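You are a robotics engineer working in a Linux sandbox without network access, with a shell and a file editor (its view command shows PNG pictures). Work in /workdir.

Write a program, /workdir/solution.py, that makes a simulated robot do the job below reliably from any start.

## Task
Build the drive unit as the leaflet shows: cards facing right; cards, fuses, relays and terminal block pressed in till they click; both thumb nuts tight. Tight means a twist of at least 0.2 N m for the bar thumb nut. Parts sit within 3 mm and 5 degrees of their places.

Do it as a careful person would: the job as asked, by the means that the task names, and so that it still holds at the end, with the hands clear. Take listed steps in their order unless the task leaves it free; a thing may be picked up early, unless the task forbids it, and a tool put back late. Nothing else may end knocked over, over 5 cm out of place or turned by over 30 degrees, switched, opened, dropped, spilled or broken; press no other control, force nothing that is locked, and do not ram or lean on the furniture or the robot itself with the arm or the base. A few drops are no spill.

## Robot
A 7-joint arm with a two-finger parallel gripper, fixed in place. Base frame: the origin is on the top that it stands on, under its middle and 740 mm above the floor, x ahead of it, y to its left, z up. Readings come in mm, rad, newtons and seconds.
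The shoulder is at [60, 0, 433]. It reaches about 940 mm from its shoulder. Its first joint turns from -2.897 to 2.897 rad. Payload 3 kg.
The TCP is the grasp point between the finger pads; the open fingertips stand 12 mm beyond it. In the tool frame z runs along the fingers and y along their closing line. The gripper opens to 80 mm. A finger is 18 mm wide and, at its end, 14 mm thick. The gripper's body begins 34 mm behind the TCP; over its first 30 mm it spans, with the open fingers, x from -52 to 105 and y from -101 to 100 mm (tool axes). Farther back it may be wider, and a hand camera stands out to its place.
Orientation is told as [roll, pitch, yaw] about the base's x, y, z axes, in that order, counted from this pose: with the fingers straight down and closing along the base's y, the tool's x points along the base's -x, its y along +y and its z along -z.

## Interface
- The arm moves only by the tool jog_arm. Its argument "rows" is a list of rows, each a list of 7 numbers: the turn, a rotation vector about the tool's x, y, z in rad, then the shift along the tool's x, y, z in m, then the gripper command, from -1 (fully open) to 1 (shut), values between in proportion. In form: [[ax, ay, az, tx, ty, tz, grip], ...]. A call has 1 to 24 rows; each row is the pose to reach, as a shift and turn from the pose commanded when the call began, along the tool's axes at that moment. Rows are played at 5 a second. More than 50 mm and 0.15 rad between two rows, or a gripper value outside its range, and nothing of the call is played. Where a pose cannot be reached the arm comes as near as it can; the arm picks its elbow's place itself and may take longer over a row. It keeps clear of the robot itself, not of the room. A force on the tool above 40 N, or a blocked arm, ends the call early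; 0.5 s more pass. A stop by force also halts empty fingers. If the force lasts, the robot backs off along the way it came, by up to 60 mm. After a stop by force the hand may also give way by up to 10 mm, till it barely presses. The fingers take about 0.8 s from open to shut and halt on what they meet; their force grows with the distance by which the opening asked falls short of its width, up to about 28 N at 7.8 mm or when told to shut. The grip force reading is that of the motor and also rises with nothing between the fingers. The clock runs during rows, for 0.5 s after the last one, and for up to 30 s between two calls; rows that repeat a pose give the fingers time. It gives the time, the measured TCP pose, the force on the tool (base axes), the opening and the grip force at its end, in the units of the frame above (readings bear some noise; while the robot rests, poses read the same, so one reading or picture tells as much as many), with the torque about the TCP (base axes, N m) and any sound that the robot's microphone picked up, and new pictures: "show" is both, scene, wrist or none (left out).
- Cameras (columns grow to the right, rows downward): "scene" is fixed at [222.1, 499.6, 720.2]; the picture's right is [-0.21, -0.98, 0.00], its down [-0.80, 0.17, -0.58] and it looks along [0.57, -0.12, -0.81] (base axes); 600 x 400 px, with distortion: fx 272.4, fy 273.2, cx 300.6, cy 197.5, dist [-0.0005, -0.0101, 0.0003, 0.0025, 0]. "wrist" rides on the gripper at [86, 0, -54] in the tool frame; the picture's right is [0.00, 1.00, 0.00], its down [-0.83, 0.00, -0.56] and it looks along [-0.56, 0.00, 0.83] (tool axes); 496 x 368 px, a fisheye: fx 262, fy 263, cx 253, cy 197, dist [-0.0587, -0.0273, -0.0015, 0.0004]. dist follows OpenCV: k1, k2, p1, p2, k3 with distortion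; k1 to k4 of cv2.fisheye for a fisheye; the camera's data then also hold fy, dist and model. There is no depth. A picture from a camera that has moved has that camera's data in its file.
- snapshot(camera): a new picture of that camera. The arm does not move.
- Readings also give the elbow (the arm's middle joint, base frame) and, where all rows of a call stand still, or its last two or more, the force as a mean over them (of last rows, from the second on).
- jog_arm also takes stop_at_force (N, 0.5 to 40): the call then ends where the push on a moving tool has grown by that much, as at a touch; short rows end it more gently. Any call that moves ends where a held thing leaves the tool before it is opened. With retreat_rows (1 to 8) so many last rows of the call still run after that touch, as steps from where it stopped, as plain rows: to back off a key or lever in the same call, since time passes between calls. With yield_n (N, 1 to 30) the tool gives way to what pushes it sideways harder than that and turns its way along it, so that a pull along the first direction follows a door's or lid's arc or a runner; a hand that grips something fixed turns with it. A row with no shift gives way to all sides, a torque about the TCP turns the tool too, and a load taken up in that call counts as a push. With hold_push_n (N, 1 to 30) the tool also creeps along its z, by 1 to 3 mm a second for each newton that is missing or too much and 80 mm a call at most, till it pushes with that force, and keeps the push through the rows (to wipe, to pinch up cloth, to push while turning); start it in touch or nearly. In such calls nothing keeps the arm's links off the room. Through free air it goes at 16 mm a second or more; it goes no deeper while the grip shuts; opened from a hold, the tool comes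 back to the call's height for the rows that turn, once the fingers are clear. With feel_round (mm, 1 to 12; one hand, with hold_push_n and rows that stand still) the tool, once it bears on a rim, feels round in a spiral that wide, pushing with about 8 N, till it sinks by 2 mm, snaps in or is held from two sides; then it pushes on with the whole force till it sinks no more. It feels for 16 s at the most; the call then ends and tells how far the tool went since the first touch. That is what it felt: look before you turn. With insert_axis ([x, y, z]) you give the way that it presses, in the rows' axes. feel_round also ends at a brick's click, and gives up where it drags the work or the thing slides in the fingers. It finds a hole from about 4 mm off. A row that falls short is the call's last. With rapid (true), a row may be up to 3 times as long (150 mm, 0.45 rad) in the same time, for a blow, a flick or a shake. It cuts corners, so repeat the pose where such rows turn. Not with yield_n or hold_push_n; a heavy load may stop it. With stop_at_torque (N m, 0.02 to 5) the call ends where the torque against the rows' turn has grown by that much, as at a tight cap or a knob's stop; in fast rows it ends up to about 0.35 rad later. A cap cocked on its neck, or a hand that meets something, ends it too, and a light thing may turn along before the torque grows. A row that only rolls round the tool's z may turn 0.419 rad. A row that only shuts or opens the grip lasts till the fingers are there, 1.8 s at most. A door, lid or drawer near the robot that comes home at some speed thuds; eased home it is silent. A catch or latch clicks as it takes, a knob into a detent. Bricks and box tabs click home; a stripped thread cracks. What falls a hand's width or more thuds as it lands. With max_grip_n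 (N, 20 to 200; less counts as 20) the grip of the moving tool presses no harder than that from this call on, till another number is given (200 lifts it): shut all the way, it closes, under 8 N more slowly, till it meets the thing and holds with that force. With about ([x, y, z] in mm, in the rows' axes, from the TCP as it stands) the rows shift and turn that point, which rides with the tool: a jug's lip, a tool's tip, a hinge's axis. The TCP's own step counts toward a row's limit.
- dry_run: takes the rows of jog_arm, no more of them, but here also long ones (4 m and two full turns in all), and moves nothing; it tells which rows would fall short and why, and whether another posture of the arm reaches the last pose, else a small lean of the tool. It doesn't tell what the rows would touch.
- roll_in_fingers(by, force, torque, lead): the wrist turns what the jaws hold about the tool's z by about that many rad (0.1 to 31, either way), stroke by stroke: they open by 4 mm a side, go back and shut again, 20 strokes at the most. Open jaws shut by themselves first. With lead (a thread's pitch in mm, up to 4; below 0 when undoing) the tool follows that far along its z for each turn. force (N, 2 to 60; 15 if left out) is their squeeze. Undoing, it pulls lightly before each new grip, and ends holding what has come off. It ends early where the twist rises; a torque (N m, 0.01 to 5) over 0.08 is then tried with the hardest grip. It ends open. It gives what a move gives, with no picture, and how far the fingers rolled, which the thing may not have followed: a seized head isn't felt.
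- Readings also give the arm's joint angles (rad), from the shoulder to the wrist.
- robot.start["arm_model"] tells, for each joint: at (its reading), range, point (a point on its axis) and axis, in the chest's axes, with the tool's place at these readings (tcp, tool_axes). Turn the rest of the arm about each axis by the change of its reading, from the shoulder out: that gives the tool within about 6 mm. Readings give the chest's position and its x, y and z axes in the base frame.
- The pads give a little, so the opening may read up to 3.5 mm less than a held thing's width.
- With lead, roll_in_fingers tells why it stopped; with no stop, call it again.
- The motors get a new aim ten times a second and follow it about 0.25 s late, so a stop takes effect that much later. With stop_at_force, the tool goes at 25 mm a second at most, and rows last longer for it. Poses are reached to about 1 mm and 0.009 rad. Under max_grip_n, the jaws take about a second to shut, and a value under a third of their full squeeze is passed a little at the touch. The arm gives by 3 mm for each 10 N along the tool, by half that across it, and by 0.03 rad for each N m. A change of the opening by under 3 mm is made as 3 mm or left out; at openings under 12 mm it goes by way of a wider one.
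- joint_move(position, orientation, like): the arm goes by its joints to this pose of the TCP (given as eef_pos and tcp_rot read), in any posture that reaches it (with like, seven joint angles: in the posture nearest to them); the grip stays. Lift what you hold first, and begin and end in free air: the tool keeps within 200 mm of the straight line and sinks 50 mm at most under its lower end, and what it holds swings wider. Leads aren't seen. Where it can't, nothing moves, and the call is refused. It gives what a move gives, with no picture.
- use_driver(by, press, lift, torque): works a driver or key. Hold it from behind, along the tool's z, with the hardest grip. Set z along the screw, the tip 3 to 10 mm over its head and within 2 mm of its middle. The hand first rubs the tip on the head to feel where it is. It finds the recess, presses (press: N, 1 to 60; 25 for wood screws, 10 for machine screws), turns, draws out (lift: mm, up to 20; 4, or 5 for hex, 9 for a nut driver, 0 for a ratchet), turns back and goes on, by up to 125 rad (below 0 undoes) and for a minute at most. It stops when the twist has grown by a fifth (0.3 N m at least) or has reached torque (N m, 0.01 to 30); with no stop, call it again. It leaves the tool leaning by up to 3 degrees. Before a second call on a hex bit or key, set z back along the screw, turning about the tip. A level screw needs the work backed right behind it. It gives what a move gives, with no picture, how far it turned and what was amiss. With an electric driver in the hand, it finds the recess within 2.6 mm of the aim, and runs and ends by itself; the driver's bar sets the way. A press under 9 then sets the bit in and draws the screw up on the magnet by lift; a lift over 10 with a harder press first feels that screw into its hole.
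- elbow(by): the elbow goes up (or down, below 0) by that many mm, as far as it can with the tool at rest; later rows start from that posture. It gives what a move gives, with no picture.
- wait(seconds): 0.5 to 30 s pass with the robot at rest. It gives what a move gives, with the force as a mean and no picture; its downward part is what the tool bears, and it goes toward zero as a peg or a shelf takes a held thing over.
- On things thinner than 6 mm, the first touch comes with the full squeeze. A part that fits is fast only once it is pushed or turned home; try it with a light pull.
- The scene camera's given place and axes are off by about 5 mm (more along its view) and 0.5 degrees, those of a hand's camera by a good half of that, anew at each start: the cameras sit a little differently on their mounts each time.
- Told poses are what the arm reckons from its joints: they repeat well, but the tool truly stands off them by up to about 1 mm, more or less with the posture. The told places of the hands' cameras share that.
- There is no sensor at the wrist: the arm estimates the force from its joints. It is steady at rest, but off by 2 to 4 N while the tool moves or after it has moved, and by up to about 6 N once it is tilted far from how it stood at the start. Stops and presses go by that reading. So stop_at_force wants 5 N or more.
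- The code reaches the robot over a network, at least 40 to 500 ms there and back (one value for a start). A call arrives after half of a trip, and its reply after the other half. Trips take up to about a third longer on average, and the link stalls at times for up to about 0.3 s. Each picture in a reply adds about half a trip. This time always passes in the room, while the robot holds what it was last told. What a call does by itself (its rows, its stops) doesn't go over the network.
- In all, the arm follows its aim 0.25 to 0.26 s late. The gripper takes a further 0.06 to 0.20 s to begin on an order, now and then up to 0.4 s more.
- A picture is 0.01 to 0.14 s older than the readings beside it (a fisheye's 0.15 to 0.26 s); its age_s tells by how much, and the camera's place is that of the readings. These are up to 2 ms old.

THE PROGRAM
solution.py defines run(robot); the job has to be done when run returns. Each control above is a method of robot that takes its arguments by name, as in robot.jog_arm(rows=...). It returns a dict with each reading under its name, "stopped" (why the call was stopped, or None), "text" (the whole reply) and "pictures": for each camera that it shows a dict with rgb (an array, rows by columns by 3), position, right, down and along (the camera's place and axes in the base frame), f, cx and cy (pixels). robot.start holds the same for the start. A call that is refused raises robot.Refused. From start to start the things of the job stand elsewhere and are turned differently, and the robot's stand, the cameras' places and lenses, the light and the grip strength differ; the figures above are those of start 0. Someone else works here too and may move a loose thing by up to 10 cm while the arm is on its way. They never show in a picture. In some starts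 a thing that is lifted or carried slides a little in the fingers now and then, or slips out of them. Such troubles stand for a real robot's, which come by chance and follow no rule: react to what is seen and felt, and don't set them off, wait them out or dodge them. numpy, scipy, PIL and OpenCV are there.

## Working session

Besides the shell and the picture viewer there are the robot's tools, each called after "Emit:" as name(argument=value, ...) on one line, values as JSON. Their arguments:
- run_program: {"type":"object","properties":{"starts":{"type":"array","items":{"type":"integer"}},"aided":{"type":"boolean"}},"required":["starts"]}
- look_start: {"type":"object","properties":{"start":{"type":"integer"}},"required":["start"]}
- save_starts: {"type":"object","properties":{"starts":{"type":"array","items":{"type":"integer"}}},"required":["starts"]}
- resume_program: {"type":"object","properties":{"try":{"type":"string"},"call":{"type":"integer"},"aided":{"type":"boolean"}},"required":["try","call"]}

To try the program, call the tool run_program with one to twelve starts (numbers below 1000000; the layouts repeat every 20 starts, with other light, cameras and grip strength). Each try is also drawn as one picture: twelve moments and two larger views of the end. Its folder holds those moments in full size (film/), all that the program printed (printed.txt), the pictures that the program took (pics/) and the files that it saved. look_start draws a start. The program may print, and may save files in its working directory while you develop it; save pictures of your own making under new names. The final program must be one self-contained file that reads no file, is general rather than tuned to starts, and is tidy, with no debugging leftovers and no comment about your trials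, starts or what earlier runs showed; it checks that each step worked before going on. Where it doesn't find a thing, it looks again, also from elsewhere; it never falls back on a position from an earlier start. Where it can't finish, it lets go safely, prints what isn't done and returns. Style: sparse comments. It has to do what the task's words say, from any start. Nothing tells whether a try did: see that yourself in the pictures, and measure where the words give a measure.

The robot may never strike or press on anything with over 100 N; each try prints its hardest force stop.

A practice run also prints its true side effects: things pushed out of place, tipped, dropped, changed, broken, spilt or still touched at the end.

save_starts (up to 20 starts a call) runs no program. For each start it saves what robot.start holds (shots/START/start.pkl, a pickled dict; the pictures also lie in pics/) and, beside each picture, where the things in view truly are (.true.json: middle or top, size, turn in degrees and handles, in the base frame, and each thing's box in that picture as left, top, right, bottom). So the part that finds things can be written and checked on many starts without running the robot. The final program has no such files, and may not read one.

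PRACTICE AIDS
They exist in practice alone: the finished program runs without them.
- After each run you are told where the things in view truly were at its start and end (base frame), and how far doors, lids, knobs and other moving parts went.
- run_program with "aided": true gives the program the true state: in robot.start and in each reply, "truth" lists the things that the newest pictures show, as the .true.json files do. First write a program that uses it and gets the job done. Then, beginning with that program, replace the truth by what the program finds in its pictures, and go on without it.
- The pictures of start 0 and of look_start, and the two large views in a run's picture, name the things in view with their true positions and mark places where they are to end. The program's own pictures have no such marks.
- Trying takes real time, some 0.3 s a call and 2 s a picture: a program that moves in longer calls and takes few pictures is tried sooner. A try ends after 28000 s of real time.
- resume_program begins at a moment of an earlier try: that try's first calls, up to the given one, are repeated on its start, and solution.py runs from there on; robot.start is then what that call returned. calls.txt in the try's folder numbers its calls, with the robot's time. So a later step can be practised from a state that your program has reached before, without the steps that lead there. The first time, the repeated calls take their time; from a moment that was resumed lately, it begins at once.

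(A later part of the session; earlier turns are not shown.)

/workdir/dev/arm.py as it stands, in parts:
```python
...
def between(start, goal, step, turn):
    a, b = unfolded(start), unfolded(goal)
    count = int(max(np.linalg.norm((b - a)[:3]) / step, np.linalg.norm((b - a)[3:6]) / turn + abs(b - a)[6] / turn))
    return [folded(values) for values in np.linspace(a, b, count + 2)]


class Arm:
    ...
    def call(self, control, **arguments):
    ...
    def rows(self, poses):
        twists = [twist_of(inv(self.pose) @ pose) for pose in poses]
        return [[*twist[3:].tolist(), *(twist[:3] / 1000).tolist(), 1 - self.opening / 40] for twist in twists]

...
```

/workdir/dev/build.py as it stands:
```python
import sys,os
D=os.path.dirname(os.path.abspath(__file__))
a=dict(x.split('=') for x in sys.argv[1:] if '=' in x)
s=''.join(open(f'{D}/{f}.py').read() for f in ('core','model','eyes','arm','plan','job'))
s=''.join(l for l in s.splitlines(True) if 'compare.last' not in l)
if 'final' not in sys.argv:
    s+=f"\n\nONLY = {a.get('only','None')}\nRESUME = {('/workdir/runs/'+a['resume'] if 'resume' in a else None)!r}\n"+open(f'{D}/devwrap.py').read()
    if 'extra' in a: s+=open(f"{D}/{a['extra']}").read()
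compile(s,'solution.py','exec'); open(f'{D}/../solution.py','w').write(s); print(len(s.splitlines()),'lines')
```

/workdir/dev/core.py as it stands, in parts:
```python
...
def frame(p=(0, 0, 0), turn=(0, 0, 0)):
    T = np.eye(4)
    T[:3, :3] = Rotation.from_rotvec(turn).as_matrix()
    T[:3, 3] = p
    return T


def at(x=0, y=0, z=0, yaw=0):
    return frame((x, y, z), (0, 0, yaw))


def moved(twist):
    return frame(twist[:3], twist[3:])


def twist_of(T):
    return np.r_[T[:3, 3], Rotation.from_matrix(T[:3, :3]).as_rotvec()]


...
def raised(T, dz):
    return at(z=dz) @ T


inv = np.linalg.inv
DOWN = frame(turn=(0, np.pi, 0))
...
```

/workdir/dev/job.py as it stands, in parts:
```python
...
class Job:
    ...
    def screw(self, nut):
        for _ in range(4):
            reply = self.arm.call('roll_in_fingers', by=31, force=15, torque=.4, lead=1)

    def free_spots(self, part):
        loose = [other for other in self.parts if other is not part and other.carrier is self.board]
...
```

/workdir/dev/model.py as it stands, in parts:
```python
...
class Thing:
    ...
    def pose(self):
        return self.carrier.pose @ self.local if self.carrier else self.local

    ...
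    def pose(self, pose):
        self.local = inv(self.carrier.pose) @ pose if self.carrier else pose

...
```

Emit:
run_program(starts=[0], aided=true)

```text
start 0: the program ran to its end; ended at 306 s after 261 calls; force stops 0; side effects: none; picture: runs/012_start0/film.png
truly, at the start (base frame, mm): smoothing capacitor middle [571.0, 434.0, 32.0], turned 45.0 degrees; cooling fan middle [624.0, 487.0, 33.0], turned 45.0 degrees; card clamp bar middle [576.0, 139.0, 20.0], turned 45.0 degrees; cartridge fuse middle [705.0, 292.0, 21.0], turned 45.0 degrees; cartridge fuse middle [751.0, 338.0, 21.0], turned 45.0 degrees; brake relay middle [659.0, 331.0, 26.0], turned 45.0 degrees; brake relay middle [701.0, 373.0, 26.0], turned 45.0 degrees; terminal block middle [627.0, 391.0, 20.0], turned 45.0 degrees; processor card middle [225.0, 45.0, 44.0], turned 45.0 degrees; axis driver card middle [264.0, 84.0, 44.0], turned 45.0 degrees; axis driver card middle [301.0, 121.0, 44.0], turned 45.0 degrees; axis driver card middle [308.0, -34.0, 44.0], turned 45.0 degrees; axis driver card middle [345.0, 3.0, 44.0], turned 45.0 degrees; axis driver card middle [382.0, 40.0, 44.0], turned 45.0 degrees; bar thumb nut middle [744.0, 416.0, 16.0], turned 45.0 degrees; bar thumb nut middle [698.0, 462.0, 16.0], turned 45.0 degrees
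truly, at the end (base frame, mm): smoothing capacitor middle [570.0, 434.0, 32.0], turned 45.0 degrees; cooling fan middle [623.0, 487.0, 33.0], turned 45.0 degrees; card clamp bar middle [575.0, 139.0, 20.0], turned 45.0 degrees; cartridge fuse middle [454.0, 113.0, 29.0], turned 45.0 degrees; cartridge fuse middle [751.0, 338.0, 21.0], turned 45.0 degrees; brake relay middle [536.0, 195.0, 37.0], turned 45.0 degrees; brake relay middle [701.0, 374.0, 26.0], turned 45.0 degrees; terminal block middle [627.0, 391.0, 20.0], turned 45.0 degrees; processor card middle [401.0, 165.0, 55.0], turned 45.0 degrees; axis driver card middle [422.0, 186.0, 55.0], turned 45.0 degrees; axis driver card middle [301.0, 121.0, 44.0], turned 45.0 degrees; axis driver card middle [308.0, -34.0, 44.0], turned 45.0 degrees; axis driver card middle [345.0, 3.0, 44.0], turned 45.0 degrees; axis driver card middle [382.0, 40.0, 44.0], turned 45.0 degrees; bar thumb nut middle [744.0, 416.0, 16.0], turned 45.0 degrees; bar thumb nut middle [698.0, 462.0, 16.0], turned 45.0 degrees
.3 1.4] w 39.4 
235 282s insert.align 1 seat [ 0.2 -0.1 46.5 -2.9 -0.8 -0.5] F [-0.5  1.9  2. ] w 39.4 
236 282s insert.lower 1 seat [ 0.1 -0.1 46.6 -2.9  1.2 -1.5] F [-0.2  1.9  2.1] w 39.4 
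237 283s insert.lower 1 seat [-0.  -0.1 44.2 -2.9  1.2 -1.5] F [0.  1.8 1.7] w 39.4 
238 284s insert.lower 1 seat [-0.2 -0.3 42.2 -2.9  1.2 -1.5] F [-0.4  1.7  2. ] w 39.4 
239 285s insert.lower 1 seat [ 0.2  0.6 40.6  9.9 -2.7 -2.2] F [0.7 1.3 1.9] w 39.4 
240 286s insert.lower 1 seat [ 0.4 -0.3 38.5 -2.8 -2.8  5.5] F [-0.1  1.1  2.2] w 39.4 
241 287s insert.lower 1 seat [ 0.6 -0.2 34.7  1.1 -3.8 -0.6] F [ 0.9 -1.7  3.4] w 39.4 
242 287s insert.lower 1 seat [ 0.4 -0.3 31.3 -6.9 -1.7  1.5] F [ 1.9 -3.5  4.3] w 39.4 
243 288s insert.lower 1 seat [-0.1 -0.2 27.9  2.7  1.2  2.2] F [ 1.9 -3.8  5.1] w 39.4 
244 289s insert.lower 1 seat [ 0.2 -0.2 24.7 -6.9  5.3 -4.5] F [ 1.7 -3.8  6.6] w 39.4 
245 290s insert.lower 1 seat [ 0.1 -0.3 20.4 -3.7  5.3 -3.9] F [ 2.3 -1.7  5.5] w 39.4 
246 291s insert.lower 1 seat [ 0.1 -0.3 17.  -1.3 -2.8  0.2] F [ 3.3 -3.4  5.5] w 39.4 
247 291s insert.lower 1 seat [-0.  -0.4 12.4 -1.3  1.2 -0.8] F [ 3.1 -4.3  7.2] w 39.4 
248 292s insert.lower 1 seat [ 0.  -0.   8.1 -1.3  1.2 -0.8] F [ 1.4 -3.6  8. ] w 39.4 
249 293s insert.lower 1 seat [-0.  -0.1  7.3  0.3 -0.8  2. ] F [ 3.1 -3.2  7.9] w 39.4 
250 294s insert.lower 1 seat [ 0.1 -0.4  5.2 -1.3  3.2  1.3] F [ 3.3 -3.1 10. ] w 39.4 
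251 295s insert.lower 1 seat [-0.  -0.3  4.7  0.3  4.2  2. ] F [ 3.1 -2.6 13.7] w 39.4 
252 295s insert.lower 1 seat [-0.  -0.3  3.2  0.3  8.2  2. ] F [ 3.3 -2.1 13. ] w 39.4 
253 296s insert.lower 1 seat [ 0.3 -0.1  2.1  1.1  6.2  1.4] F [ 2.  -1.5 13.7] w 39.4 
254 297s insert.lower 1 seat [ 0.  -0.3  0.9  1.1  6.2  1.4] F [ 1.8 -1.5 14.9] w 39.4 
255 298s insert.lower 1 seat [ 0.2 -0.3 -0.1  0.3  4.2  0. ] F [ 2.2 -3.1 15. ] w 39.4 
256 299s insert.lower 1 seat [ 0.2 -0.3 -2.8  1.1  5.2  1.4] F [ 2.2 -0.8 15.7] w 39.4 heard: snap
257 300s insert.lower 1 seat [ 0.2 -0.3 -2.8  1.1  3.2  1.4] F [ 8.  -4.   0.9] w 39.4 
258 301s insert.let_go 1 seat [ 0.3 -0.2 -2.7  2.7  4.2  0.2] F [0.7 1.4 3. ] w 46.4 
259 302s insert.let_go 3 tcp [-75.5  19.1 115.1] F [-0.7  0.   1.2] w 46.4 
260 303s look.look 1 tcp [-75.7  19.3 114.7] F [-0.7  0.3  1.6] w 46.4 
   fit axis card [-0.   0.2 -1.5 -1.4  6.9  3.8] 0.3s
   like axis card [ 0.1  31.23]
261 306s withdraw.go 8 tcp [ -0.  -20.5 189.9] F [-1.4 -0.7 -0.5] w 46.4 q [ 0.3  0.3  0.2  2.4 -0.1  0.4 -0.3] 
END real 289s cpu 22s
```

```bash
cd /workdir && cut -c1-200 runs/012_start0/printed.txt | sed -n 1,125p
```

```text
1 2s find_kit 2 tcp [484.3 -20.8 340.4] F [ 0.4  0.4 -2.2] w 80.0 
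2 4s find_kit 6 tcp [382.1 173.3 339.8] F [ 2.1 -0.5 -0.6] w 80.0 
3 5s look.look 1 tcp [382.3 172.9 339.9] F [ 2.5 -0.3 -0.4] w 80.0 
   fit kit board [-5.5  0.5 -5.9  4.8  4.9 46.2] 1.0s
4 12s calibrate.go 19 tcp [  1.1 -59.9 169.7] F [0.1 0.9 1.1] w 80.0 q [ 0.5  0.4 -0.1  2.4  0.1  0.4 -2. ] 
5 13s look.look 1 tcp [  1.1 -59.8 169.8] F [0.  0.9 1. ] w 80.0 
   fit chassis [  1.4  -2.9   1.8 -12.4  -5.6  -1.7] 1.0s
6 18s calibrate.go 16 tcp [ 59.7  -9.5 170.6] F [ 0.8 -2.3 -0.2] w 80.0 q [ 0.9  0.5 -0.3  2.2  0.3  0.5 -0.5] 
7 18s look.look 1 tcp [ 59.7  -9.7 170.7] F [ 0.8 -2.3 -0.2] w 80.0 
   fit chassis [ 0.4 -1.8  2.4 -7.9  1.4 -2.5] 0.6s
8 23s calibrate.go 16 tcp [  0.3  40.2 169.9] F [ 0.9 -1.2  0.9] w 80.0 q [ 1.3  0.4 -0.7  2.4  0.6  0.4  0.9] 
9 24s look.look 1 tcp [  0.4  40.1 169.9] F [ 0.8 -1.1  0.9] w 80.0 
   fit chassis [ 2.4 -0.6  1.7  0.1 -3.2 -2.8] 0.7s
10 28s calibrate.go 16 tcp [-99.9  -0.8 169.6] F [ 1.7 -0.1  0.1] w 80.0 q [ 0.9  0.2 -0.4  2.7  0.4  0.2 -0.7] 
11 29s look.look 1 tcp [-99.9  -0.8 169.5] F [ 1.8 -0.1  0.3] w 80.0 
   fit chassis [ 1.  -0.9  1.2 -9.3  0.6 -3. ] 0.8s
MOUNT [-0.39  1.77 -2.83 -5.98 -0.74  4.28] board [487.67 226.01  -0.03  -0.    -0.     0.79]
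=== part 0 fuse call 11 real 23s cpu 7s
12 32s fetch.choose_grasp 1 tcp [-99.2  -1.  165.5] F [ 1.8 -0.1  0.2] w 19.8 
13 dry every row is in reach 0.1s
   grasp (array([-0.,  8.,  5.]), array([ 0.6, -1. , 11.9]), 10)
14 36s pick.go 16 tcp [ 200.4 -107.5   86. ] F [0.1 0.3 0.2] w 19.8 q [ 0.6  1.1 -0.3  1.3  0.4  1.  -0.6] 
15 36s look.look 1 tcp [ 200.5 -107.5   86.4] F [ 0.4 -0.4 -0. ] w 19.8 
   fit fuse [-0.4 -0.1 -0.1  0.5  0.   7.5] 0.1s
   like fuse [ 1.29 58.76]
16 39s fetch.pick 4 tcp [ 200.2 -108.2   50.5] F [0.3 0.1 2.9] w 19.8 
17 40s look.look 1 tcp [ 200.  -108.1   50.4] F [0.3 0.1 2.8] w 19.8 
   fit fuse [ 0.3  0.5 -0.2 -0.7  0.3  5.4] 0.1s
   like fuse [ 1.14 55.23]
18 41s fetch.pick 1 tcp [ 201.2 -107.6   43.1] F [ 2.6 -0.1  2.7] w 19.8 
19 41s fetch.pick 1 tcp [ 199.7 -107.1   41.5] F [ 1.6 -3.1  1.2] w 19.8 
20 42s fetch.pick 1 tcp [ 201.5 -108.    42.7] F [-0.2 -1.6 -0.5] w 19.8 
21 43s fetch.pick 1 tcp [ 199.7 -107.4   42.3] F [ 0.1 -1.6  0.1] w 19.8 
22 44s fetch.pick 2 tcp [ 201.4 -107.7   28.1] F [-0.4  0.6  1.1] w 19.8 
23 45s fetch.pick 1 tcp [ 200.6 -107.8   28.4] F [0.6 0.6 1.6] w 19.8 
24 46s fetch.pick 1 tcp [ 200.5 -107.4   27.1] F [1.1 0.3 0.9] w 19.8 
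25 47s fetch.pick 1 tcp [ 200.7 -107.4   27.3] F [1.2 0.2 0.9] w 19.8 
26 47s fetch.pick 1 tcp [ 200.6 -107.6   28.2] F [ 0.8 -0.2  0.8] w 19.8 
27 49s fetch.pick 1 tcp [ 200.2 -108.7   28. ] F [ 1.4 -2.7  0.6] w 9.2 
28 49s fetch.pick 1 tcp [ 200.2 -108.7   28. ] F [ 1.3 -2.9  0.6] w 9.2 
29 51s fetch.pick 3 seat [304.7 -50.4  12.4   3.1   0.3  18.3] F [0.8 1.6 0.2] w 9.0 
30 55s align.go 15 seat [ 0.4  0.2 32.6 -4.9  0.2 -0.1] F [-1.   0.4  0.1] w 9.0 q [ 0.6  0.6 -0.2  2.5  0.7  0.3 -1.1] 
31 56s insert.align 2 seat [ 0.  -0.3 16.2 -4.9  0.2  1.9] F [ 0.9 -0.2  0.8] w 9.0 
32 57s look.look 1 seat [ 0.1 -0.1 16.4 -4.9  0.2  1.9] F [ 1.  -0.4  0.5] w 9.0 
   fit chassis [ 0.2  0.8  0.7  0.5 -4.6  3.5] fuse [-1.3  0.5  1.3  3.9 16.2 -9.7] 0.7s
33 58s insert.align 1 seat [-0.3  1.   8.5  2.9 -3.9 -3.6] F [-0.5 -0.4  0.9] w 9.0 
34 59s insert.align 1 seat [ 0.4  0.1  7.6  2.9 -3.9 -3.6] F [-0.6  0.   1.5] w 9.0 
35 60s insert.align 1 seat [ 0.2 -1.2  7.6 -0.2  4.1  5.6] F [-0.1  0.4  1. ] w 9.0 
36 61s insert.align 1 seat [-0.3  0.   8.6 -1.2  4.1 -3.4] F [-0.3  0.6  0.9] w 9.0 
37 61s look.look 1 seat [-0.3 -0.1  8.6 -1.2  4.1 -3.4] F [-0.4  0.4  0.8] w 9.0 
   fit chassis [-0.1  0.1 -0.1 -1.2  0.2  1. ] fuse [-0.7  0.4  0.7  3.2 15.2 -3.4] 0.5s
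38 63s insert.align 1 seat [ 0.1  0.7  7.9 -0.7  2.9  1.9] F [-0.2  0.1  0.4] w 9.0 
39 64s insert.align 1 seat [-0.1  0.3  7.8  3.4 -5.   1.7] F [-0.6  0.9 -0.8] w 9.0 
40 64s insert.align 1 seat [ 0.5 -0.6  7.9  0.3  2.9  1.9] F [ 1.1  0.4 -1.2] w 9.0 
41 65s insert.align 1 seat [-0.9 -0.2  7.7  0.3  2.9  1.9] F [ 1.6 -0.1 -1.5] w 9.0 
42 66s insert.lower 1 seat [-0.8 -0.2  7.7  0.3  2.9  1.9] F [ 1.3  0.1 -1.6] w 9.0 
43 67s insert.lower 1 seat [ 0.1 -0.1  6.9  3.4 -4.  -6.3] F [ 1.9 -0.1 -0.8] w 9.0 
44 68s insert.lower 1 seat [ 0.4 -0.3  5.2 -8.6 -3.2  2.4] F [ 0.7 -3.4  1.4] w 9.0 
45 68s insert.lower 1 seat [ 0.2 -0.4  5.   1.4  0.9  0.8] F [ 0.  -3.1  5.7] w 9.0 
46 69s insert.lower 1 seat [-0.1 -0.4  3.1  1.3  2.9 -0.2] F [ 1.3 -4.3  5.6] w 9.0 
47 70s insert.lower 1 seat [-0.1 -0.5  3.  -0.7  3.9 -1.1] F [-1.5 -4.9  9.5] w 9.0 
48 71s insert.lower 1 seat [-0.1 -0.4  0.7 -0.7  1.9 -1.1] F [-0.7 -3.3 10. ] w 9.0 
49 72s insert.lower 1 seat [-0.1 -0.4  0.7 -0.7  1.9 -1.1] F [-1.4 -2.6 13.5] w 9.0 
50 72s insert.lower 1 seat [-0.1 -0.4  0.7 -0.7  0.9 -1.1] F [-3.1 -1.4 18.9] w 8.8 
51 73s insert.lower 1 seat [-0.1 -0.4  0.6 -0.7  0.9 -1.1] F [-3.9 -0.6 22.4] w 8.8 heard: snap
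52 74s insert.lower 1 seat [-0.1 -0.3  0.6 -0.7  0.9 -1.1] F [ 1.1 -3.9  4.1] w 9.0 
53 76s insert.let_go 1 seat [-0.2 -0.3  0.4 -1.6  0.9 -1. ] F [ 2.  -0.9  1.1] w 15.9 
54 77s insert.let_go 3 tcp [-104.2  -56.5   59.9] F [ 1.5 -2.6 -0.6] w 15.9 
55 78s look.look 1 tcp [-104.2  -56.6   59.7] F [ 1.6 -2.6 -0.3] w 15.9 
   fit fuse [ -0.5   0.2   0.8   1.5 -32.9   7.2] 0.2s
   like fuse [ 1.05 54.79]
56 81s withdraw.go 10 tcp [ -0.3 -20.1 190.2] F [ 0.  -0.   0.1] w 15.9 q [ 0.9  0.3 -0.4  2.4  0.3  0.4 -0.6] 
57 82s withdraw.withdraw join tcp [ -0.2 -19.7 190.2] F [ 1.2 -1.1 -0.4] w 15.9 q [ 0.4  0.3  0.   2.4  0.   0.4 -0.3] 
=== part 2 relay call 57 real 71s cpu 10s
58 84s fetch.choose_grasp 1 tcp [ -0.3 -19.9 189.9] F [ 1.3 -0.8 -0.2] w 31.9 
59 dry every row is in reach 0.1s
   grasp (array([90.,  0.,  0.]), array([-0., -0., 36.]), 22)
60 88s pick.go 16 tcp [194.5 -48.7 102.2] F [ 1.2  0.2 -0.8] w 31.9 q [ 0.3  0.9  0.3  1.6 -0.3  0.7 -1.6] 
61 89s look.look 1 tcp [194.5 -48.9 102.3] F [ 1.   0.3 -0.9] w 31.9 
   fit relay [ 0.1  1.  -0.4 18.9 -0.7 -3.2] 0.1s
   like relay [ 0.36 35.11]
62 91s fetch.pick 4 tcp [195.7 -48.9  64.3] F [ 1.8 -0.2  0.9] w 31.9 
63 92s look.look 1 tcp [195.7 -48.7  64.2] F [ 1.9 -0.1  1.1] w 31.9 
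   fit relay [-0.1  0.   0.4  4.3 -0.4  7.4] 0.2s
   like relay [ 1.59 35.42]
64 93s fetch.pick 1 tcp [194.7 -48.8  57.6] F [0.4 0.6 1.5] w 31.9 
65 94s fetch.pick 2 tcp [194.3 -48.8  42.1] F [ 1.2 -0.2  0.9] w 31.9 
66 95s fetch.pick 1 tcp [195.1 -48.2  43.3] F [0.5 0.9 0.5] w 31.9 
67 96s fetch.pick 1 tcp [195.1 -48.1  41.9] F [0.9 1.1 1. ] w 31.9 
68 97s fetch.pick 1 tcp [195.1 -49.4  43.4] F [ 0.4 -0.   0.6] w 31.9 
69 98s fetch.pick 1 tcp [194.1 -47.5  41.3] F [ 0.3 -0.6  1.2] w 31.9 
70 99s fetch.pick 1 tcp [194.8 -48.6  41.3] F [0.1 0.4 1.3] w 21.4 
71 100s fetch.pick 1 tcp [194.8 -48.6  41.3] F [0.1 0.4 1.3] w 21.4 
72 101s fetch.pick 3 seat [182.2   8.4   8.6  23.9   4.5   6.6] F [ 0.4 -0.2 -0.6] w 21.4 
73 104s align.go 11 seat [ 0.   0.1 35.2 -7.1 -0.6 -1.4] F [-0.  -0.3 -1.9] w 21.4 q [ 0.1  0.6  0.2  2.3 -0.4  0.3 -1.7] 
74 105s insert.align 2 seat [ 0.3  0.7 18.5  6.9 -2.6 -1.5] F [0.1 0.4 0. ] w 21.4 
75 106s look.look 1 seat [ 0.3  0.9 18.4  6.9 -0.6 -0.4] F [ 0.   0.6 -0.4] w 21.4 
   fit chassis [-0.3 -0.2 -0.3  1.9  6.  -3.2] relay [-0.1 -1.3  2.  -5.8 -4.5  0.7] 1.2s
76 108s insert.align 1 seat [-0.2 -0.5 10.4 -3.7 -4.1  3.6] F [ 0.7 -0.6 -0.5] w 21.4 
77 109s insert.align 1 seat [-0.5 -0.4 10.4  1.3  2.9 -5.4] F [ 0.7  0.4 -0.6] w 21.4 
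78 110s insert.align 1 seat [ 0.  -0.6  9.9 -0.7  4.9 -0.4] F [-1.  -4.   0.7] w 21.4 
79 110s insert.align 1 seat [ 0.1 -0.6  9.9 -0.7 -1.1 -0.4] F [-1.1 -3.5  0.6] w 21.4 
80 111s look.look 1 seat [ 0.1 -0.6  9.9 -0.7 -1.1 -0.4] F [-1.1 -3.5  0.6] w 21.4 
   fit chassis [-0.   0.1 -0.1  1.3  0.4  0.8] relay [  0.   -0.2   0.  -27.4   6.    5. ] 1.2s
81 113s insert.align 1 seat [ 0.   2.  10.  -6.7 -1.   2.9] F [-0.6 -0.5 -0.2] w 21.4 
82 114s insert.align 1 seat [ 0.2 -0.2  9.6  7.3 -3.1  2.9] F [-0.4  0.   0.5] w 21.4 
83 115s insert.align 1 seat [ 0.4 -0.  10.6  2.4  3.9 -5.9] F [-0.7 -1.7  0.7] w 21.4 
84 116s insert.align 1 seat [ 0.2 -0.4  9.4 -4.7 -1.   2.9] F [-0.6 -1.2  0.8] w 21.4 
85 116s insert.lower 1 seat [ 0.3 -0.4  9.5 -4.7 -1.   2.9] F [-0.6 -1.2  0.8] w 21.4 
86 117s insert.lower 1 seat [-0.   0.2  8.5  2.4  0.9  3. ] F [ 2.8 -0.9  1.7] w 21.4 
87 118s insert.lower 1 seat [ 0.3  0.3  6.7  2.3 -3.1 -6.1] F [2.9 0.4 4. ] w 21.4 
88 119s insert.lower 1 seat [ 0.2  0.2  6.1 -1.6  3.   5.1] F [2.4 1.3 6.8] w 21.4 
89 120s insert.lower 1 seat [ 0.2  0.2  5.2 -1.6  3.   5.1] F [1.5 1.8 9.7] w 21.4 
90 120s insert.lower 1 seat [ 0.3  0.3  4.4 -1.6  3.   5.1] F [ 0.3  2.3 11.7] w 21.4 
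91 121s insert.lower 1 seat [ 0.3  0.   3.7 -1.6  4.   5.1] F [-0.7  2.3 15. ] w 21.4 
92 122s insert.lower 1 seat [ 0.1  0.5  1.3 -1.6  3.   5.1] F [-0.2  2.   9.3] w 21.4 heard: snap
93 123s insert.lower 1 seat [ 0.3  0.2  0.5 -1.6  3.   5.1] F [-1.1  2.9 11.5] w 21.4 
94 124s insert.lower 1 seat [ 0.2  0.2  0.5 -2.6  4.   5.1] F [-2.5  3.2 15.1] w 21.4 
95 124s insert.lower 1 seat [ 0.2  0.2  0.5 -2.6  4.   5.1] F [0.6 2.1 7.1] w 21.4 
96 127s insert.let_go 1 seat [ 0.2  0.2  0.4 -2.6  4.   4.1] F [ 0.4 -1.  -0.6] w 28.3 
97 128s insert.let_go 3 tcp [ 11.2 -57.   76.2] F [ 0.  -0.1 -0.2] w 28.3 
98 129s look.look 1 tcp [ 11.3 -56.8  76.1] F [-0.3  0.1 -0.1] w 28.3 
   fit relay [ 0.3  0.1  0.9 33.  -8.2 -4.2] 0.2s
   like relay [ 1.45 33.79]
99 133s withdraw.go 16 tcp [ -0.3 -19.5 189.4] F [ 1.4 -1.3 -0.9] w 28.3 q [ 0.4  0.3  0.   2.4 -0.   0.4 -0.3] 
```

```bash
cd /workdir && cut -c1-200 runs/012_start0/printed.txt | sed -n '150,300p' | grep -v "pick.settle\|align.settle"
```

```text
118 158s insert.align 2 seat [ 0.1  0.  55.5  0.5 -0.6  2.8] F [0.1 1.8 0.7] w 39.4 
119 159s look.look 1 seat [-0.3 -0.1 55.4  0.5 -0.6  2.8] F [-0.1  1.6  0.5] w 39.4 
   fit chassis [ 0.2 -0.1 -0.2 -2.  -2.  -0.4] processor card [ 0.4  0.7  0.7  7.5  0.5 10.4] 0.5s
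120 160s insert.align 1 seat [ 0.1  0.2 46.7  3.1 -3.1  4.6] F [ 0.5 -0.1  2.3] w 39.4 
121 161s insert.align 1 seat [-0.3 -0.3 46.6 -3.7  4.  -3.4] F [1.1 0.3 2.7] w 39.4 
122 162s insert.align 1 seat [-0.5 -0.3 46.5 -3.7  4.  -3.4] F [1.1 0.3 2.8] w 39.4 
123 163s insert.align 1 seat [ 0.3  0.7 46.2  2.3 -3.1 -2.9] F [ 1.1 -0.6  3.1] w 39.4 
124 163s look.look 1 seat [ 0.5  0.5 46.3  2.3 -3.1 -2.9] F [ 1.1 -0.6  3.2] w 39.4 
   fit chassis [ 0.  -0.3  0.4  0.3 -2.6  0.6] processor card [0.2 0.4 0.3 4.8 3.6 7. ] 0.4s
125 165s insert.align 1 seat [-0.5 -0.2 46.7 -0.8  2.7  1. ] F [0.4 0.2 1.9] w 39.4 
126 166s insert.align 1 seat [ 0.9  0.7 46.4  3.5 -4.3  1.5] F [-0.2 -0.4  1.9] w 39.4 
127 166s insert.align 1 seat [-0.6 -0.5 46.6 -2.5  2.7  3. ] F [ 0.4 -0.9  1.7] w 39.4 
128 167s insert.align 1 seat [-0.4 -0.3 46.5 -0.8  2.7  2. ] F [ 0.4 -0.8  1.6] w 39.4 
129 168s insert.lower 1 seat [-0.4 -0.3 46.5 -0.8  2.7  2. ] F [ 0.4 -0.7  1.5] w 39.4 
130 169s insert.lower 1 seat [ 1.   0.8 44.3  3.5 -4.3  2.5] F [-0.3  0.1  1.9] w 39.4 
131 170s insert.lower 1 seat [-0.4 -0.5 41.9 -2.5  2.7 -6. ] F [-0.6 -0.6  1.6] w 39.4 
132 170s insert.lower 1 seat [ 0.1  0.1 40.6  3.5 -4.3  2.5] F [-0.6 -1.1  0.4] w 39.4 
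133 171s insert.lower 1 seat [ 0.3 -0.1 38.4 -0.8 -1.3  1. ] F [ 0.5 -0.2  0.1] w 39.4 
134 172s insert.lower 1 seat [ 0.2 -0.2 34.9 -0.8  2.7  2. ] F [-0.2  0.1  3.2] w 39.4 
135 173s insert.lower 1 seat [ 0.  -0.1 31.4 -2.6 -2.3 -4. ] F [1.5 0.3 3.6] w 39.4 
136 174s insert.lower 1 seat [ 0.1 -0.  27.5  0.9 -1.3  0. ] F [0.  0.1 7.2] w 39.4 
137 174s insert.lower 1 seat [ 0.  -0.  23.8  2.7 -0.3 -3. ] F [1.3 1.4 7.3] w 39.4 
138 175s insert.lower 1 seat [ 0.1 -0.2 20.1  0.1  0.7 -1.5] F [1.  0.8 6.5] w 39.4 
139 176s insert.lower 1 seat [-0.1 -0.5 15.4  0.1  0.7 -1.5] F [0.9 0.6 5.6] w 39.4 
140 177s insert.lower 1 seat [ 0.1 -0.1 12.3  2.7 -1.3 -2. ] F [1.9 2.5 7.5] w 39.4 
141 178s insert.lower 1 seat [ 0.3  0.1  7.7  2.7 -1.3 -2. ] F [2.2 0.8 7.1] w 39.4 
142 178s insert.lower 1 seat [ 0.2 -0.3  6.1  1.   0.7 -1. ] F [ 1.4 -0.9  7.3] w 39.4 
143 179s insert.lower 1 seat [ 0.2 -0.4  4.7 -0.8  0.7  0. ] F [ 0.7 -1.1 10.1] w 39.4 
144 180s insert.lower 1 seat [ 0.2 -0.2  3.8  0.9 -0.3 -1. ] F [ 1.6  0.7 12. ] w 39.4 
145 181s insert.lower 1 seat [ 0.1 -0.4  2.7 -0.8 -2.3 -1. ] F [ 2.1 -0.6 12.3] w 39.4 
146 182s insert.lower 1 seat [ 0.2 -0.1  0.8 -0.8 -2.3 -2. ] F [ 1.7 -0.4 12.3] w 39.4 
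147 182s insert.lower 1 seat [ 0.2 -0.1 -0.4  0.9 -0.3 -2. ] F [ 0.5  1.5 11.7] w 39.4 heard: snap
148 183s insert.lower 1 seat [ 0.  -0.1 -0.9  0.9 -0.3 -2. ] F [ 1.  -0.8 14.3] w 39.4 
149 184s insert.lower 1 seat [ 0.2 -0.1 -0.9  0.9 -2.3 -2. ] F [ 3.8 -1.6  4.6] w 39.4 
150 186s insert.let_go 1 seat [ 0.1 -0.1 -1.   0.9 -2.3 -2. ] F [ 0.4 -0.5  2.1] w 46.4 
151 187s insert.let_go 3 tcp [-103.9   17.7  114.7] F [-0.1 -0.4 -0.6] w 46.4 
152 188s look.look 1 tcp [-103.7   17.6  114.6] F [-0.   0.  -0.6] w 46.4 
   fit processor card [  1.   -0.2  -1.6  -8.1 -10.6  -2.6] 0.1s
   like processor card [ 1.13 32.79]
153 191s withdraw.go 8 tcp [  1.4 -20.  190.2] F [ 1.5 -1.8 -2. ] w 46.4 q [ 0.4  0.3  0.1  2.4 -0.1  0.4 -0.3] 
=== part 8 axis card call 153 real 175s cpu 15s
154 193s fetch.choose_grasp 1 tcp [  1.2 -19.9 190. ] F [ 1.3 -1.7 -1.9] w 50.4 
155 dry every row is in reach 0.1s
   grasp (array([-0.,  0., 30.]), array([ 2.5,  0. , 73.3]), 40)
156 196s pick.go 14 tcp [-257.7   58.1  141.2] F [1.2 0.1 1.4] w 50.4 q [ 0.4  0.1  0.   2.9 -0.3  0.7 -0.1] 
157 197s look.look 1 tcp [-257.5   57.9  141.1] F [1.3 0.1 1.4] w 50.4 
   fit axis card [-0.7  0.4 -1.1  0.1 12.7  6.5] 0.1s
   like axis card [ 0.72 33.68]
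158 199s fetch.pick 4 tcp [-257.1   59.   102.4] F [0.4 1.4 0.9] w 50.4 
159 200s look.look 1 tcp [-257.2   58.9  102.5] F [0.1 1.4 1. ] w 50.4 
   fit axis card [ 0.5  0.  -0.4 -3.4 -1.  -5.5] 0.1s
   like axis card [ 1.51 32.75]
160 201s fetch.pick 1 tcp [-256.9   58.9   94.3] F [-1.7  0.1  0.8] w 50.4 
161 202s fetch.pick 1 tcp [-256.8   59.2   95.3] F [-1.2 -0.1 -0.3] w 50.4 
162 203s fetch.pick 1 tcp [-256.4   58.1   94.2] F [-0.1 -0.3 -0.7] w 50.4 
163 204s fetch.pick 1 tcp [-256.3   59.7   95.7] F [-0.7  0.6 -1.4] w 50.4 
164 205s fetch.pick 2 tcp [-256.8   58.9   79.1] F [-1.3 -0.2  3.2] w 50.4 stopped in row 2: the force on the tool changed by as much as was asked; the commanded pose now lies on the row's line, as fa
axis card: the hand touched something
165 206s install.recover 1 tcp [-256.8   58.9   79.1] F [-1.2 -0.1  3.1] w 50.2 
166 207s install.recover 1 tcp [-256.8   58.9   79.1] F [-1.1  1.   2.4] w 56.4 
167 209s install.recover 4 tcp [-257.1   58.7  109.4] F [0.1 0.4 1.8] w 56.4 
168 210s fetch.choose_grasp 1 tcp [-257.2   58.8  109.3] F [-0.1  0.5  1.9] w 50.4 
169 dry every row is in reach 0.1s
   grasp (array([-0.,  0., 36.]), array([ 2.9,  0. , 73. ]), 40)
170 212s pick.go 4 tcp [-255.7   59.3  139.9] F [-2.5  0.1  2.1] w 50.4 q [ 0.5  0.2  0.   2.8 -0.3  0.8 -0. ] 
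171 212s look.look 1 tcp [-255.8   59.3  139.8] F [-2.5  0.1  2.2] w 50.4 
   fit axis card [-0.3 -0.1 -0.1  3.1  1.   3.6] 0.1s
   like axis card [ 0.6  30.16]
172 215s fetch.pick 4 tcp [-257.3   58.1  101.6] F [0.5 0.9 3.3] w 50.4 
173 216s look.look 1 tcp [-257.3   58.2  101.7] F [0.6 0.8 3.2] w 50.4 
   fit axis card [ 0.1  0.  -0.2  0.2 -1.2 -3.8] 0.2s
   like axis card [ 1.15 29.69]
174 217s fetch.pick 1 tcp [-255.7   58.8   94.2] F [0.6 1.1 1. ] w 50.4 
175 217s fetch.pick 1 tcp [-257.    58.4   94.5] F [0.4 0.3 2.2] w 50.4 
176 218s fetch.pick 1 tcp [-256.7   58.4   94.5] F [0.2 0.2 2.7] w 50.4 
177 219s fetch.pick 1 tcp [-256.1   58.9   94.4] F [-0.1 -0.4  1.9] w 50.4 
178 221s fetch.pick 2 tcp [-257.1   59.5   80. ] F [0.  0.1 3.8] w 50.4 stopped in row 2: the force on the tool changed by as much as was asked; the commanded pose now lies on the row's line, as far a
axis card: the hand touched something
179 221s install.recover 1 tcp [-256.6   58.7   80. ] F [-0.1  0.8  2.9] w 50.2 
180 222s install.recover 1 tcp [-256.5   58.6   80. ] F [-1.   1.   3.8] w 56.4 
181 224s install.recover 4 tcp [-256.8   59.3  109.8] F [-0.5  0.5  1. ] w 56.2 
182 225s fetch.choose_grasp 1 tcp [-256.8   59.3  109.7] F [-0.5  0.8  1.1] w 50.2 
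183 dry every row is in reach 0.1s
   grasp (array([-0.,  0., 36.]), array([ 2.9,  0. , 73. ]), 40)
184 227s pick.go 4 tcp [-256.1   58.6  139.2] F [-0.1  1.6  0.6] w 50.2 q [ 0.5  0.2  0.   2.8 -0.3  0.8 -0. ] 
185 228s look.look 1 tcp [-256.2   58.6  139.1] F [-0.1  1.6  0.7] w 50.2 
   fit axis card [ 0.  -0.1  0.2  4.9  0.1  4.6] 0.1s
   like axis card [ 0.54 29.48]
186 230s fetch.pick 4 tcp [-256.6   58.6  101.2] F [0.6 0.7 2.9] w 50.2 
187 231s look.look 1 tcp [-256.5   58.6  101.4] F [0.6 0.8 2.9] w 50.2 
   fit axis card [ 0.2 -0.5 -0.  -6.9 -5.2 -4.1] 0.1s
   like axis card [ 1.22 29.98]
188 232s fetch.pick 1 tcp [-256.2   58.1   95. ] F [0.6 1.5 2.6] w 50.2 
189 233s fetch.pick 1 tcp [-256.7   57.5   94.3] F [0.5 0.9 2.6] w 50.2 
190 233s fetch.pick 1 tcp [-257.3   58.2   94.2] F [ 0.3 -0.   2. ] w 50.2 
191 234s fetch.pick 1 tcp [-256.2   58.9   95.3] F [-0.6 -0.1  1.6] w 50.2 
192 236s fetch.pick 2 tcp [-256.8   58.2   79.9] F [-0.8 -1.1  2.2] w 50.2 stopped in row 2: the force on the tool changed by as much as was asked; the commanded pose now lies on the row's line, as fa
axis card: the hand touched something
193 237s install.recover 1 tcp [-256.8   58.2   79.9] F [-0.6 -1.   2.1] w 50.2 
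194 238s install.recover 1 tcp [-256.8   58.2   79.9] F [-0.9 -0.9  1.9] w 56.2 
195 240s install.recover 4 tcp [-257.3   57.9  109.8] F [-2.3 -0.1  0.3] w 56.2 
196 241s fetch.choose_grasp 1 tcp [-257.3   57.9  109.7] F [-2.2 -0.2  0.4] w 50.2 
197 dry every row is in reach 0.1s
   grasp (array([-0.,  0., 36.]), array([ 2.9,  0. , 73. ]), 40)
198 242s pick.go 4 tcp [-256.    58.2  139.7] F [-0.8 -0.6  2.4] w 50.2 q [ 0.4  0.2  0.   2.8 -0.3  0.8 -0. ] 
199 243s look.look 1 tcp [-256.    58.2  139.6] F [-0.9 -0.8  2.5] w 50.2 
   fit axis card [-0.5  0.2  0.4  3.7  5.4  4.5] 0.1s
   like axis card [ 0.58 30.12]
200 245s fetch.pick 4 tcp [-257.3   58.3  101.9] F [-1.6 -0.9  2.9] w 50.2 
201 246s look.look 1 tcp [-257.3   58.3  102. ] F [-1.3 -0.8  3. ] w 50.2 
   fit axis card [ 0.3  0.1 -0.3 -1.5 -2.7 -5. ] 0.1s
   like axis card [ 1.13 29.76]
202 247s fetch.pick 1 tcp [-255.9   58.4   94.3] F [-1.5 -0.9  3.7] w 50.2 
203 248s fetch.pick 1 tcp [-257.2   58.2   94.7] F [-0.6 -0.6  2.4] w 50.2 
204 249s fetch.pick 1 tcp [-256.9   58.3   94.7] F [-0.8 -0.4  1.8] w 50.2 
205 250s fetch.pick 2 tcp [-256.1   57.9   80.1] F [-0.6 -0.9  2. ] w 50.2 
206 251s fetch.pick 1 tcp [-256.8   58.8   79.8] F [-0.7 -1.3  3. ] w 50.4 
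207 252s fetch.pick 1 tcp [-256.9   58.2   79.4] F [-1.1  0.1  1.7] w 50.2 
208 253s fetch.pick 1 tcp [-256.9   58.3   79.7] F [-0.6 -0.4  2.7] w 39.4 
209 254s fetch.pick 1 tcp [-257.    58.4   79.7] F [-0.6 -0.2  2.8] w 39.4 
210 255s fetch.pick 3 seat [-186.2   40.7    7.3    1.9   61.8    5.4] F [-0.5  1.3  1.5] w 39.4 
211 258s align.go 12 seat [-0.2 -0.8 72.9  0.5 -8.2 -3.4] F [ 0.8 -0.4  0.1] w 39.4 q [ 0.4  0.4  0.1  2.3 -0.2  1.1 -0.1] 
212 260s insert.align 2 seat [ 0.1 -0.4 55.1 -5.2  0.8 -3.3] F [-1.3  1.3  1.8] w 39.4 
213 260s look.look 1 seat [ 0.3 -0.5 55.4 -5.2 -0.2 -3.3] F [-1.3  1.4  2.1] w 39.4 
   fit chassis [ 0.1 -0.1  0.1 -0.3 -3.6 -0.5] axis card [  1.1   0.3  -1.2   3.3 -26.2  -4. ] 0.5s
214 262s insert.align 1 seat [-0.5  0.  47.2  4.1  3.2  1. ] F [-0.1  0.6  2.3] w 39.4 
215 263s insert.align 1 seat [ 0.3  0.7 45.8  4.1  1.2  1. ] F [-0.7 -0.1  2.2] w 39.4 
216 263s insert.align 1 seat [ 0.3 -0.4 46.8 -3.9 -4.9  2.1] F [-0.4  0.3  2.5] w 39.4 
217 264s insert.align 1 seat [-0.  -0.4 46.7 -3.9 -2.9  2.1] F [-0.2  0.4  2.7] w 39.4 
218 265s look.look 1 seat [-0.  -0.4 46.7 -3.9 -2.9  2.1] F [-0.1  0.1  2.5] w 39.4 
   fit chassis [-0.1  0.   0.2 -1.6 -2.2  0. ] axis card [  1.3   0.   -1.2   0.5 -31.1  -6. ] 0.7s
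219 266s insert.align 1 seat [ 0.6  0.4 46.4  2.8 -0.5 -1. ] F [-1.2 -0.5  2.2] w 39.4 
220 267s insert.align 1 seat [-0.9 -0.3 46.1 -2.7  6.5  0.3] F [-1.3 -0.   1.4] w 39.4 
221 268s insert.align 1 seat [ 0.7  0.6 47.2  2.8 -1.5 -1. ] F [-1.5  0.   0.8] w 39.4 
222 269s insert.align 1 seat [-0.4 -0.  45.9  2.8  0.5 -1. ] F [0.1 0.5 2.1] w 39.4 
223 270s look.look 1 seat [-0.2  0.1 46.1  2.8 -1.5 -1. ] F [0.2 0.6 2.1] w 39.4 
   fit chassis [ 0.2 -0.3 -0.1  0.5  0.3 -0.5] axis card [  1.   -0.3  -1.3  -4.6 -24.8  -0.5] 0.6s
224 271s insert.align 1 seat [-0.7 -1.  46.2 -2.7  5.6 -2.9] F [-0.6 -0.5  1.1] w 39.4 
225 272s insert.align 1 seat [ 0.8  0.3 46.3  1.4 -2.5  8. ] F [-1.8 -0.6  1.8] w 39.4 
226 273s insert.align 1 seat [-0.5  0.3 46.8  1.3 -2.4 -3. ] F [0.5 0.2 1.3] w 39.4 
227 274s insert.align 1 seat [-0.5  0.  46.3 -2.7  5.6 -2.9] F [-1.1  0.6  1. ] w 39.4 
228 274s look.look 1 seat [ 0.1  0.1 46.6 -2.8  3.6 -3.9] F [-0.9  0.4  1.1] w 39.4 
   fit chassis [-0.3  0.1  0.3 -0.7  0.8  0.2] axis card [  1.2  -0.1  -1.4  -1.8 -30.1  -3.6] 0.8s
229 276s insert.align 1 seat [ 0.2 -0.1 47.1 -0.7 -1.7  3. ] F [-0.1  1.8 -0.4] w 39.4 
230 277s insert.align 1 seat [ 0.3  0.  45.7  0.8 -1.6  1.8] F [-0.3  1.8  0.4] w 39.4 
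231 278s insert.align 1 seat [ 0.2 -0.  46.7  0.8 -1.6 -6.2] F [0.2 2.  0.9] w 39.4 
232 279s insert.align 1 seat [-0.5 -0.5 46.6  0.8 -1.6  1.8] F [0.6 2.5 0.9] w 39.4 
233 279s look.look 1 seat [-0.6 -0.5 46.6  0.8 -1.6  1.8] F [0.7 2.4 0.8] w 39.4 
   fit chassis [ 0.2  0.2 -0.   1.7 -1.2  0.8] axis card [  1.    0.2  -1.1   1.8 -26.4  -1.3] 0.4s
234 281s insert.align 1 seat [ 0.   0.4 46.8  2.7  3.2  3.2] F [0.9 2.3 1.4] w 39.4 
235 282s insert.align 1 seat [ 0.2 -0.1 46.5 -2.9 -0.8 -0.5] F [-0.5  1.9  2. ] w 39.4 
```

```bash
cd /workdir/dev && cat > x1.py <<'EOF'
_cal2 = Job.calibrate
def cal2(j):
    _cal2(j); a = j.arm; rng = np.random.default_rng(0); raw = a.robot._r; out = []
    def jog(rows): a.reply = raw.jog_arm(rows=rows); a.robot.n += 1
    for gain, n in ((1, 1), (.5, 1), (.3, 1), (.5, 4)):
        for k in range(4):
            G = j.chassis.pose @ at(rng.uniform(-100, 100), rng.uniform(-50, 50), 140) @ frame(turn=(0, .3 * (k % 2), 0)) @ DOWN
            jog(a.rows(between(a.pose, raised(G, 10), 45, .12)[1:])); jog(a.rows([G])); E = []
            for i in range(6):
                e = twist_of(inv(a.pose) @ G); E.append(e); jog(a.rows([a.pose @ moved(e * gain * (m + 1) / n) for m in range(n)]))
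            E = np.array(E); print('GAIN', gain, n, np.linalg.norm(E[:, :2], axis=1).round(1), (np.linalg.norm(E[:, 3:], axis=1) * 1e3).round())
    for gain in (1, .5, .25, 0):
        for k in range(2):
            G = j.chassis.pose @ at(rng.uniform(-100, 100), rng.uniform(-50, 50), 160) @ frame(turn=(0, .3 * (k % 2), 0)) @ DOWN
            jog(a.rows(between(a.pose, raised(G, 10), 45, .12)[1:])); jog(a.rows([G])); E = []
            for i in range(10):
                H = raised(G, a.pose[2, 3] - G[2, 3]); e = twist_of(inv(a.pose) @ H); E.append(e); jog(a.rows([raised(a.pose @ moved(e * gain), -2)]))
            E = np.array(E); print('DESC', gain, np.linalg.norm(E[:, :2], axis=1).round(1), (np.linalg.norm(E[:, 3:], axis=1) * 1e3).round())
Job.calibrate = cal2
EOF
python - <<'EOF'
s=open('job.py').read()
s=s.replace('''        for _ in range(4):
            reply = self.arm.call('roll_in_fingers', by=31, force=15, torque=.4, lead=1)
''','''        for _ in range(4):
            reply = self.arm.call('roll_in_fingers', by=31, force=15, torque=.4, lead=1)
            print(reply['text'][-600:], {k: v for k, v in reply.items() if k not in ('text', 'pictures', 'truth')}, [t for t in reply.get('truth', []) if 'nut' in t['name']])
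''')
open('job.py','w').write(s)
EOF
python build.py only=[13,14] extra=x1.py
```

```text
1197 lines
```

Emit:
run_program(starts=[1], aided=true)

```text
start 1: the program ran to its end; ended at 1016 s after 866 calls; force stops 1, the hardest at 40 N; side effects: none; picture: runs/013_start1/film.png
truly, at the start (base frame, mm): smoothing capacitor middle [571.0, 434.0, 32.0], turned 45.0 degrees; cooling fan middle [624.0, 487.0, 33.0], turned 45.0 degrees; card clamp bar middle [576.0, 139.0, 20.0], turned 45.0 degrees; cartridge fuse middle [705.0, 292.0, 21.0], turned 45.0 degrees; cartridge fuse middle [751.0, 338.0, 21.0], turned 45.0 degrees; brake relay middle [659.0, 331.0, 26.0], turned 45.0 degrees; brake relay middle [701.0, 373.0, 26.0], turned 45.0 degrees; terminal block middle [627.0, 391.0, 20.0], turned 45.0 degrees; processor card middle [225.0, 45.0, 44.0], turned 45.0 degrees; axis driver card middle [264.0, 84.0, 44.0], turned 45.0 degrees; axis driver card middle [301.0, 121.0, 44.0], turned 45.0 degrees; axis driver card middle [308.0, -34.0, 44.0], turned 45.0 degrees; axis driver card middle [345.0, 3.0, 44.0], turned 45.0 degrees; axis driver card middle [382.0, 40.0, 44.0], turned 45.0 degrees; bar thumb nut middle [744.0, 416.0, 16.0], turned 45.0 degrees; bar thumb nut middle [698.0, 462.0, 16.0], turned 45.0 degrees
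truly, at the end (base frame, mm): smoothing capacitor middle [571.0, 434.0, 32.0], turned 45.0 degrees; cooling fan middle [624.0, 487.0, 33.0], turned 45.0 degrees; card clamp bar middle [448.0, 213.0, 96.0], turned 45.0 degrees; cartridge fuse middle [705.0, 292.0, 21.0], turned 45.0 degrees; cartridge fuse middle [751.0, 338.0, 21.0], turned 45.0 degrees; brake relay middle [659.0, 331.0, 26.0], turned 45.0 degrees; brake relay middle [701.0, 374.0, 26.0], turned 45.0 degrees; terminal block middle [627.0, 391.0, 20.0], turned 45.0 degrees; processor card middle [225.0, 46.0, 44.0], turned 45.0 degrees; axis driver card middle [264.0, 84.0, 44.0], turned 45.0 degrees; axis driver card middle [301.0, 121.0, 44.0], turned 45.0 degrees; axis driver card middle [309.0, -34.0, 44.0], turned 45.0 degrees; axis driver card middle [345.0, 3.0, 44.0], turned 45.0 degrees; axis driver card middle [382.0, 40.0, 44.0], turned 45.0 degrees; bar thumb nut middle [744.0, 417.0, 16.0], turned 58.0 degrees; bar thumb nut middle [698.0, 462.0, 16.0], turned 45.0 degrees
set_down.align 1 seat [448.1 -65.1 -86.6   6.1   3.8   0.7] F [ 1.6 -0.3 -0.3] w 24.6 stops so far: 1, the hardest at 40 N
850 997s set_down.align 1 seat [447.9 -65.2 -85.6  -4.6  -1.2   0.1] F [ 2.5  0.6 -0.9] w 24.6 stops so far: 1, the hardest at 40 N
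851 998s set_down.align 1 seat [447.8 -65.4 -87.1   4.2   1.8   0.2] F [ 1.9  0.9 -0.6] w 24.6 stops so far: 1, the hardest at 40 N
852 999s look.look 1 seat [447.9 -65.4 -87.    2.2   2.8  -0.3] F [ 1.9  0.8 -0.6] w 24.6 stops so far: 1, the hardest at 40 N
   fit kit board [-0.1  0.3 -0.  -0.6 -0.1  0.2] thumb nut [  0.6  -0.9   1.4   2.8 -22.   -4.3] 0.3s
853 1000s set_down.align 1 seat [448.1 -65.5 -86.5   0.2   3.2  -4.1] F [ 1.9  0.9 -0.7] w 24.6 stops so far: 1, the hardest at 40 N
854 1001s set_down.lower 1 seat [448.1 -65.5 -86.5   0.2   3.2  -4.1] F [ 1.9  1.  -0.6] w 24.6 stops so far: 1, the hardest at 40 N
855 1002s set_down.lower 1 seat [447.8 -64.6 -88.3   0.2   4.2  -4.1] F [ 2.7  0.3 -0.2] w 24.6 stops so far: 1, the hardest at 40 N
856 1003s set_down.lower 1 seat [447.6 -66.1 -90.2  -2.    3.1   4.4] F [ 2.3  0.1 -0.7] w 24.6 stops so far: 1, the hardest at 40 N
857 1004s set_down.lower 1 seat [448.2 -65.6 -91.8   0.2   3.2  -4.1] F [ 1.8 -0.5 -0.4] w 24.6 stops so far: 1, the hardest at 40 N
858 1005s set_down.lower 1 seat [448.7 -65.5 -92.5  -0.    1.2   4.9] F [ 1.7 -0.7  3.2] w 24.6 stops so far: 1, the hardest at 40 N
859 1006s set_down.lower 1 seat [448.5 -65.3 -92.5   7.    1.2  -3.4] F [ 1.7 -0.4  5.6] w 24.6 stops so far: 1, the hardest at 40 N
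860 1007s set_down.lower 1 seat [448.6 -65.4 -92.5   1.1   3.2  -3.9] F [0.3 0.3 9.2] w 24.6 stops so far: 1, the hardest at 40 N
861 1008s set_down.lower 1 seat [448.4 -65.2 -92.5   1.1   4.2  -3.9] F [ 2.8 -0.5  5.3] w 24.6 stops so far: 1, the hardest at 40 N
862 1010s set_down.let_go 1 seat [448.2 -65.2 -92.5   1.1   4.2  -3.9] F [ 2.5 -0.6  1. ] w 30.7 stops so far: 1, the hardest at 40 N
863 1012s set_down.let_go 3 tcp [311.4 -46.1  44.6] F [ 1.6 -0.4  0.3] w 30.7 stops so far: 1, the hardest at 40 N
thumb nut: no grasp was found
864 1013s install.recover 1 tcp [311.5 -46.1  44.7] F [ 1.7 -0.3  0.3] w 30.7 stops so far: 1, the hardest at 40 N
865 1014s install.recover 1 tcp [311.5 -46.1  44.6] F [ 1.7 -0.4  0.3] w 36.6 stops so far: 1, the hardest at 40 N
866 1016s install.recover 3 tcp [311.2 -46.6  75.2] F [ 2.  -0.9  1.1] w 36.6 stops so far: 1, the hardest at 40 N
Stopped: the thumb nut could not be fitted.
END real 759s cpu 48s
```

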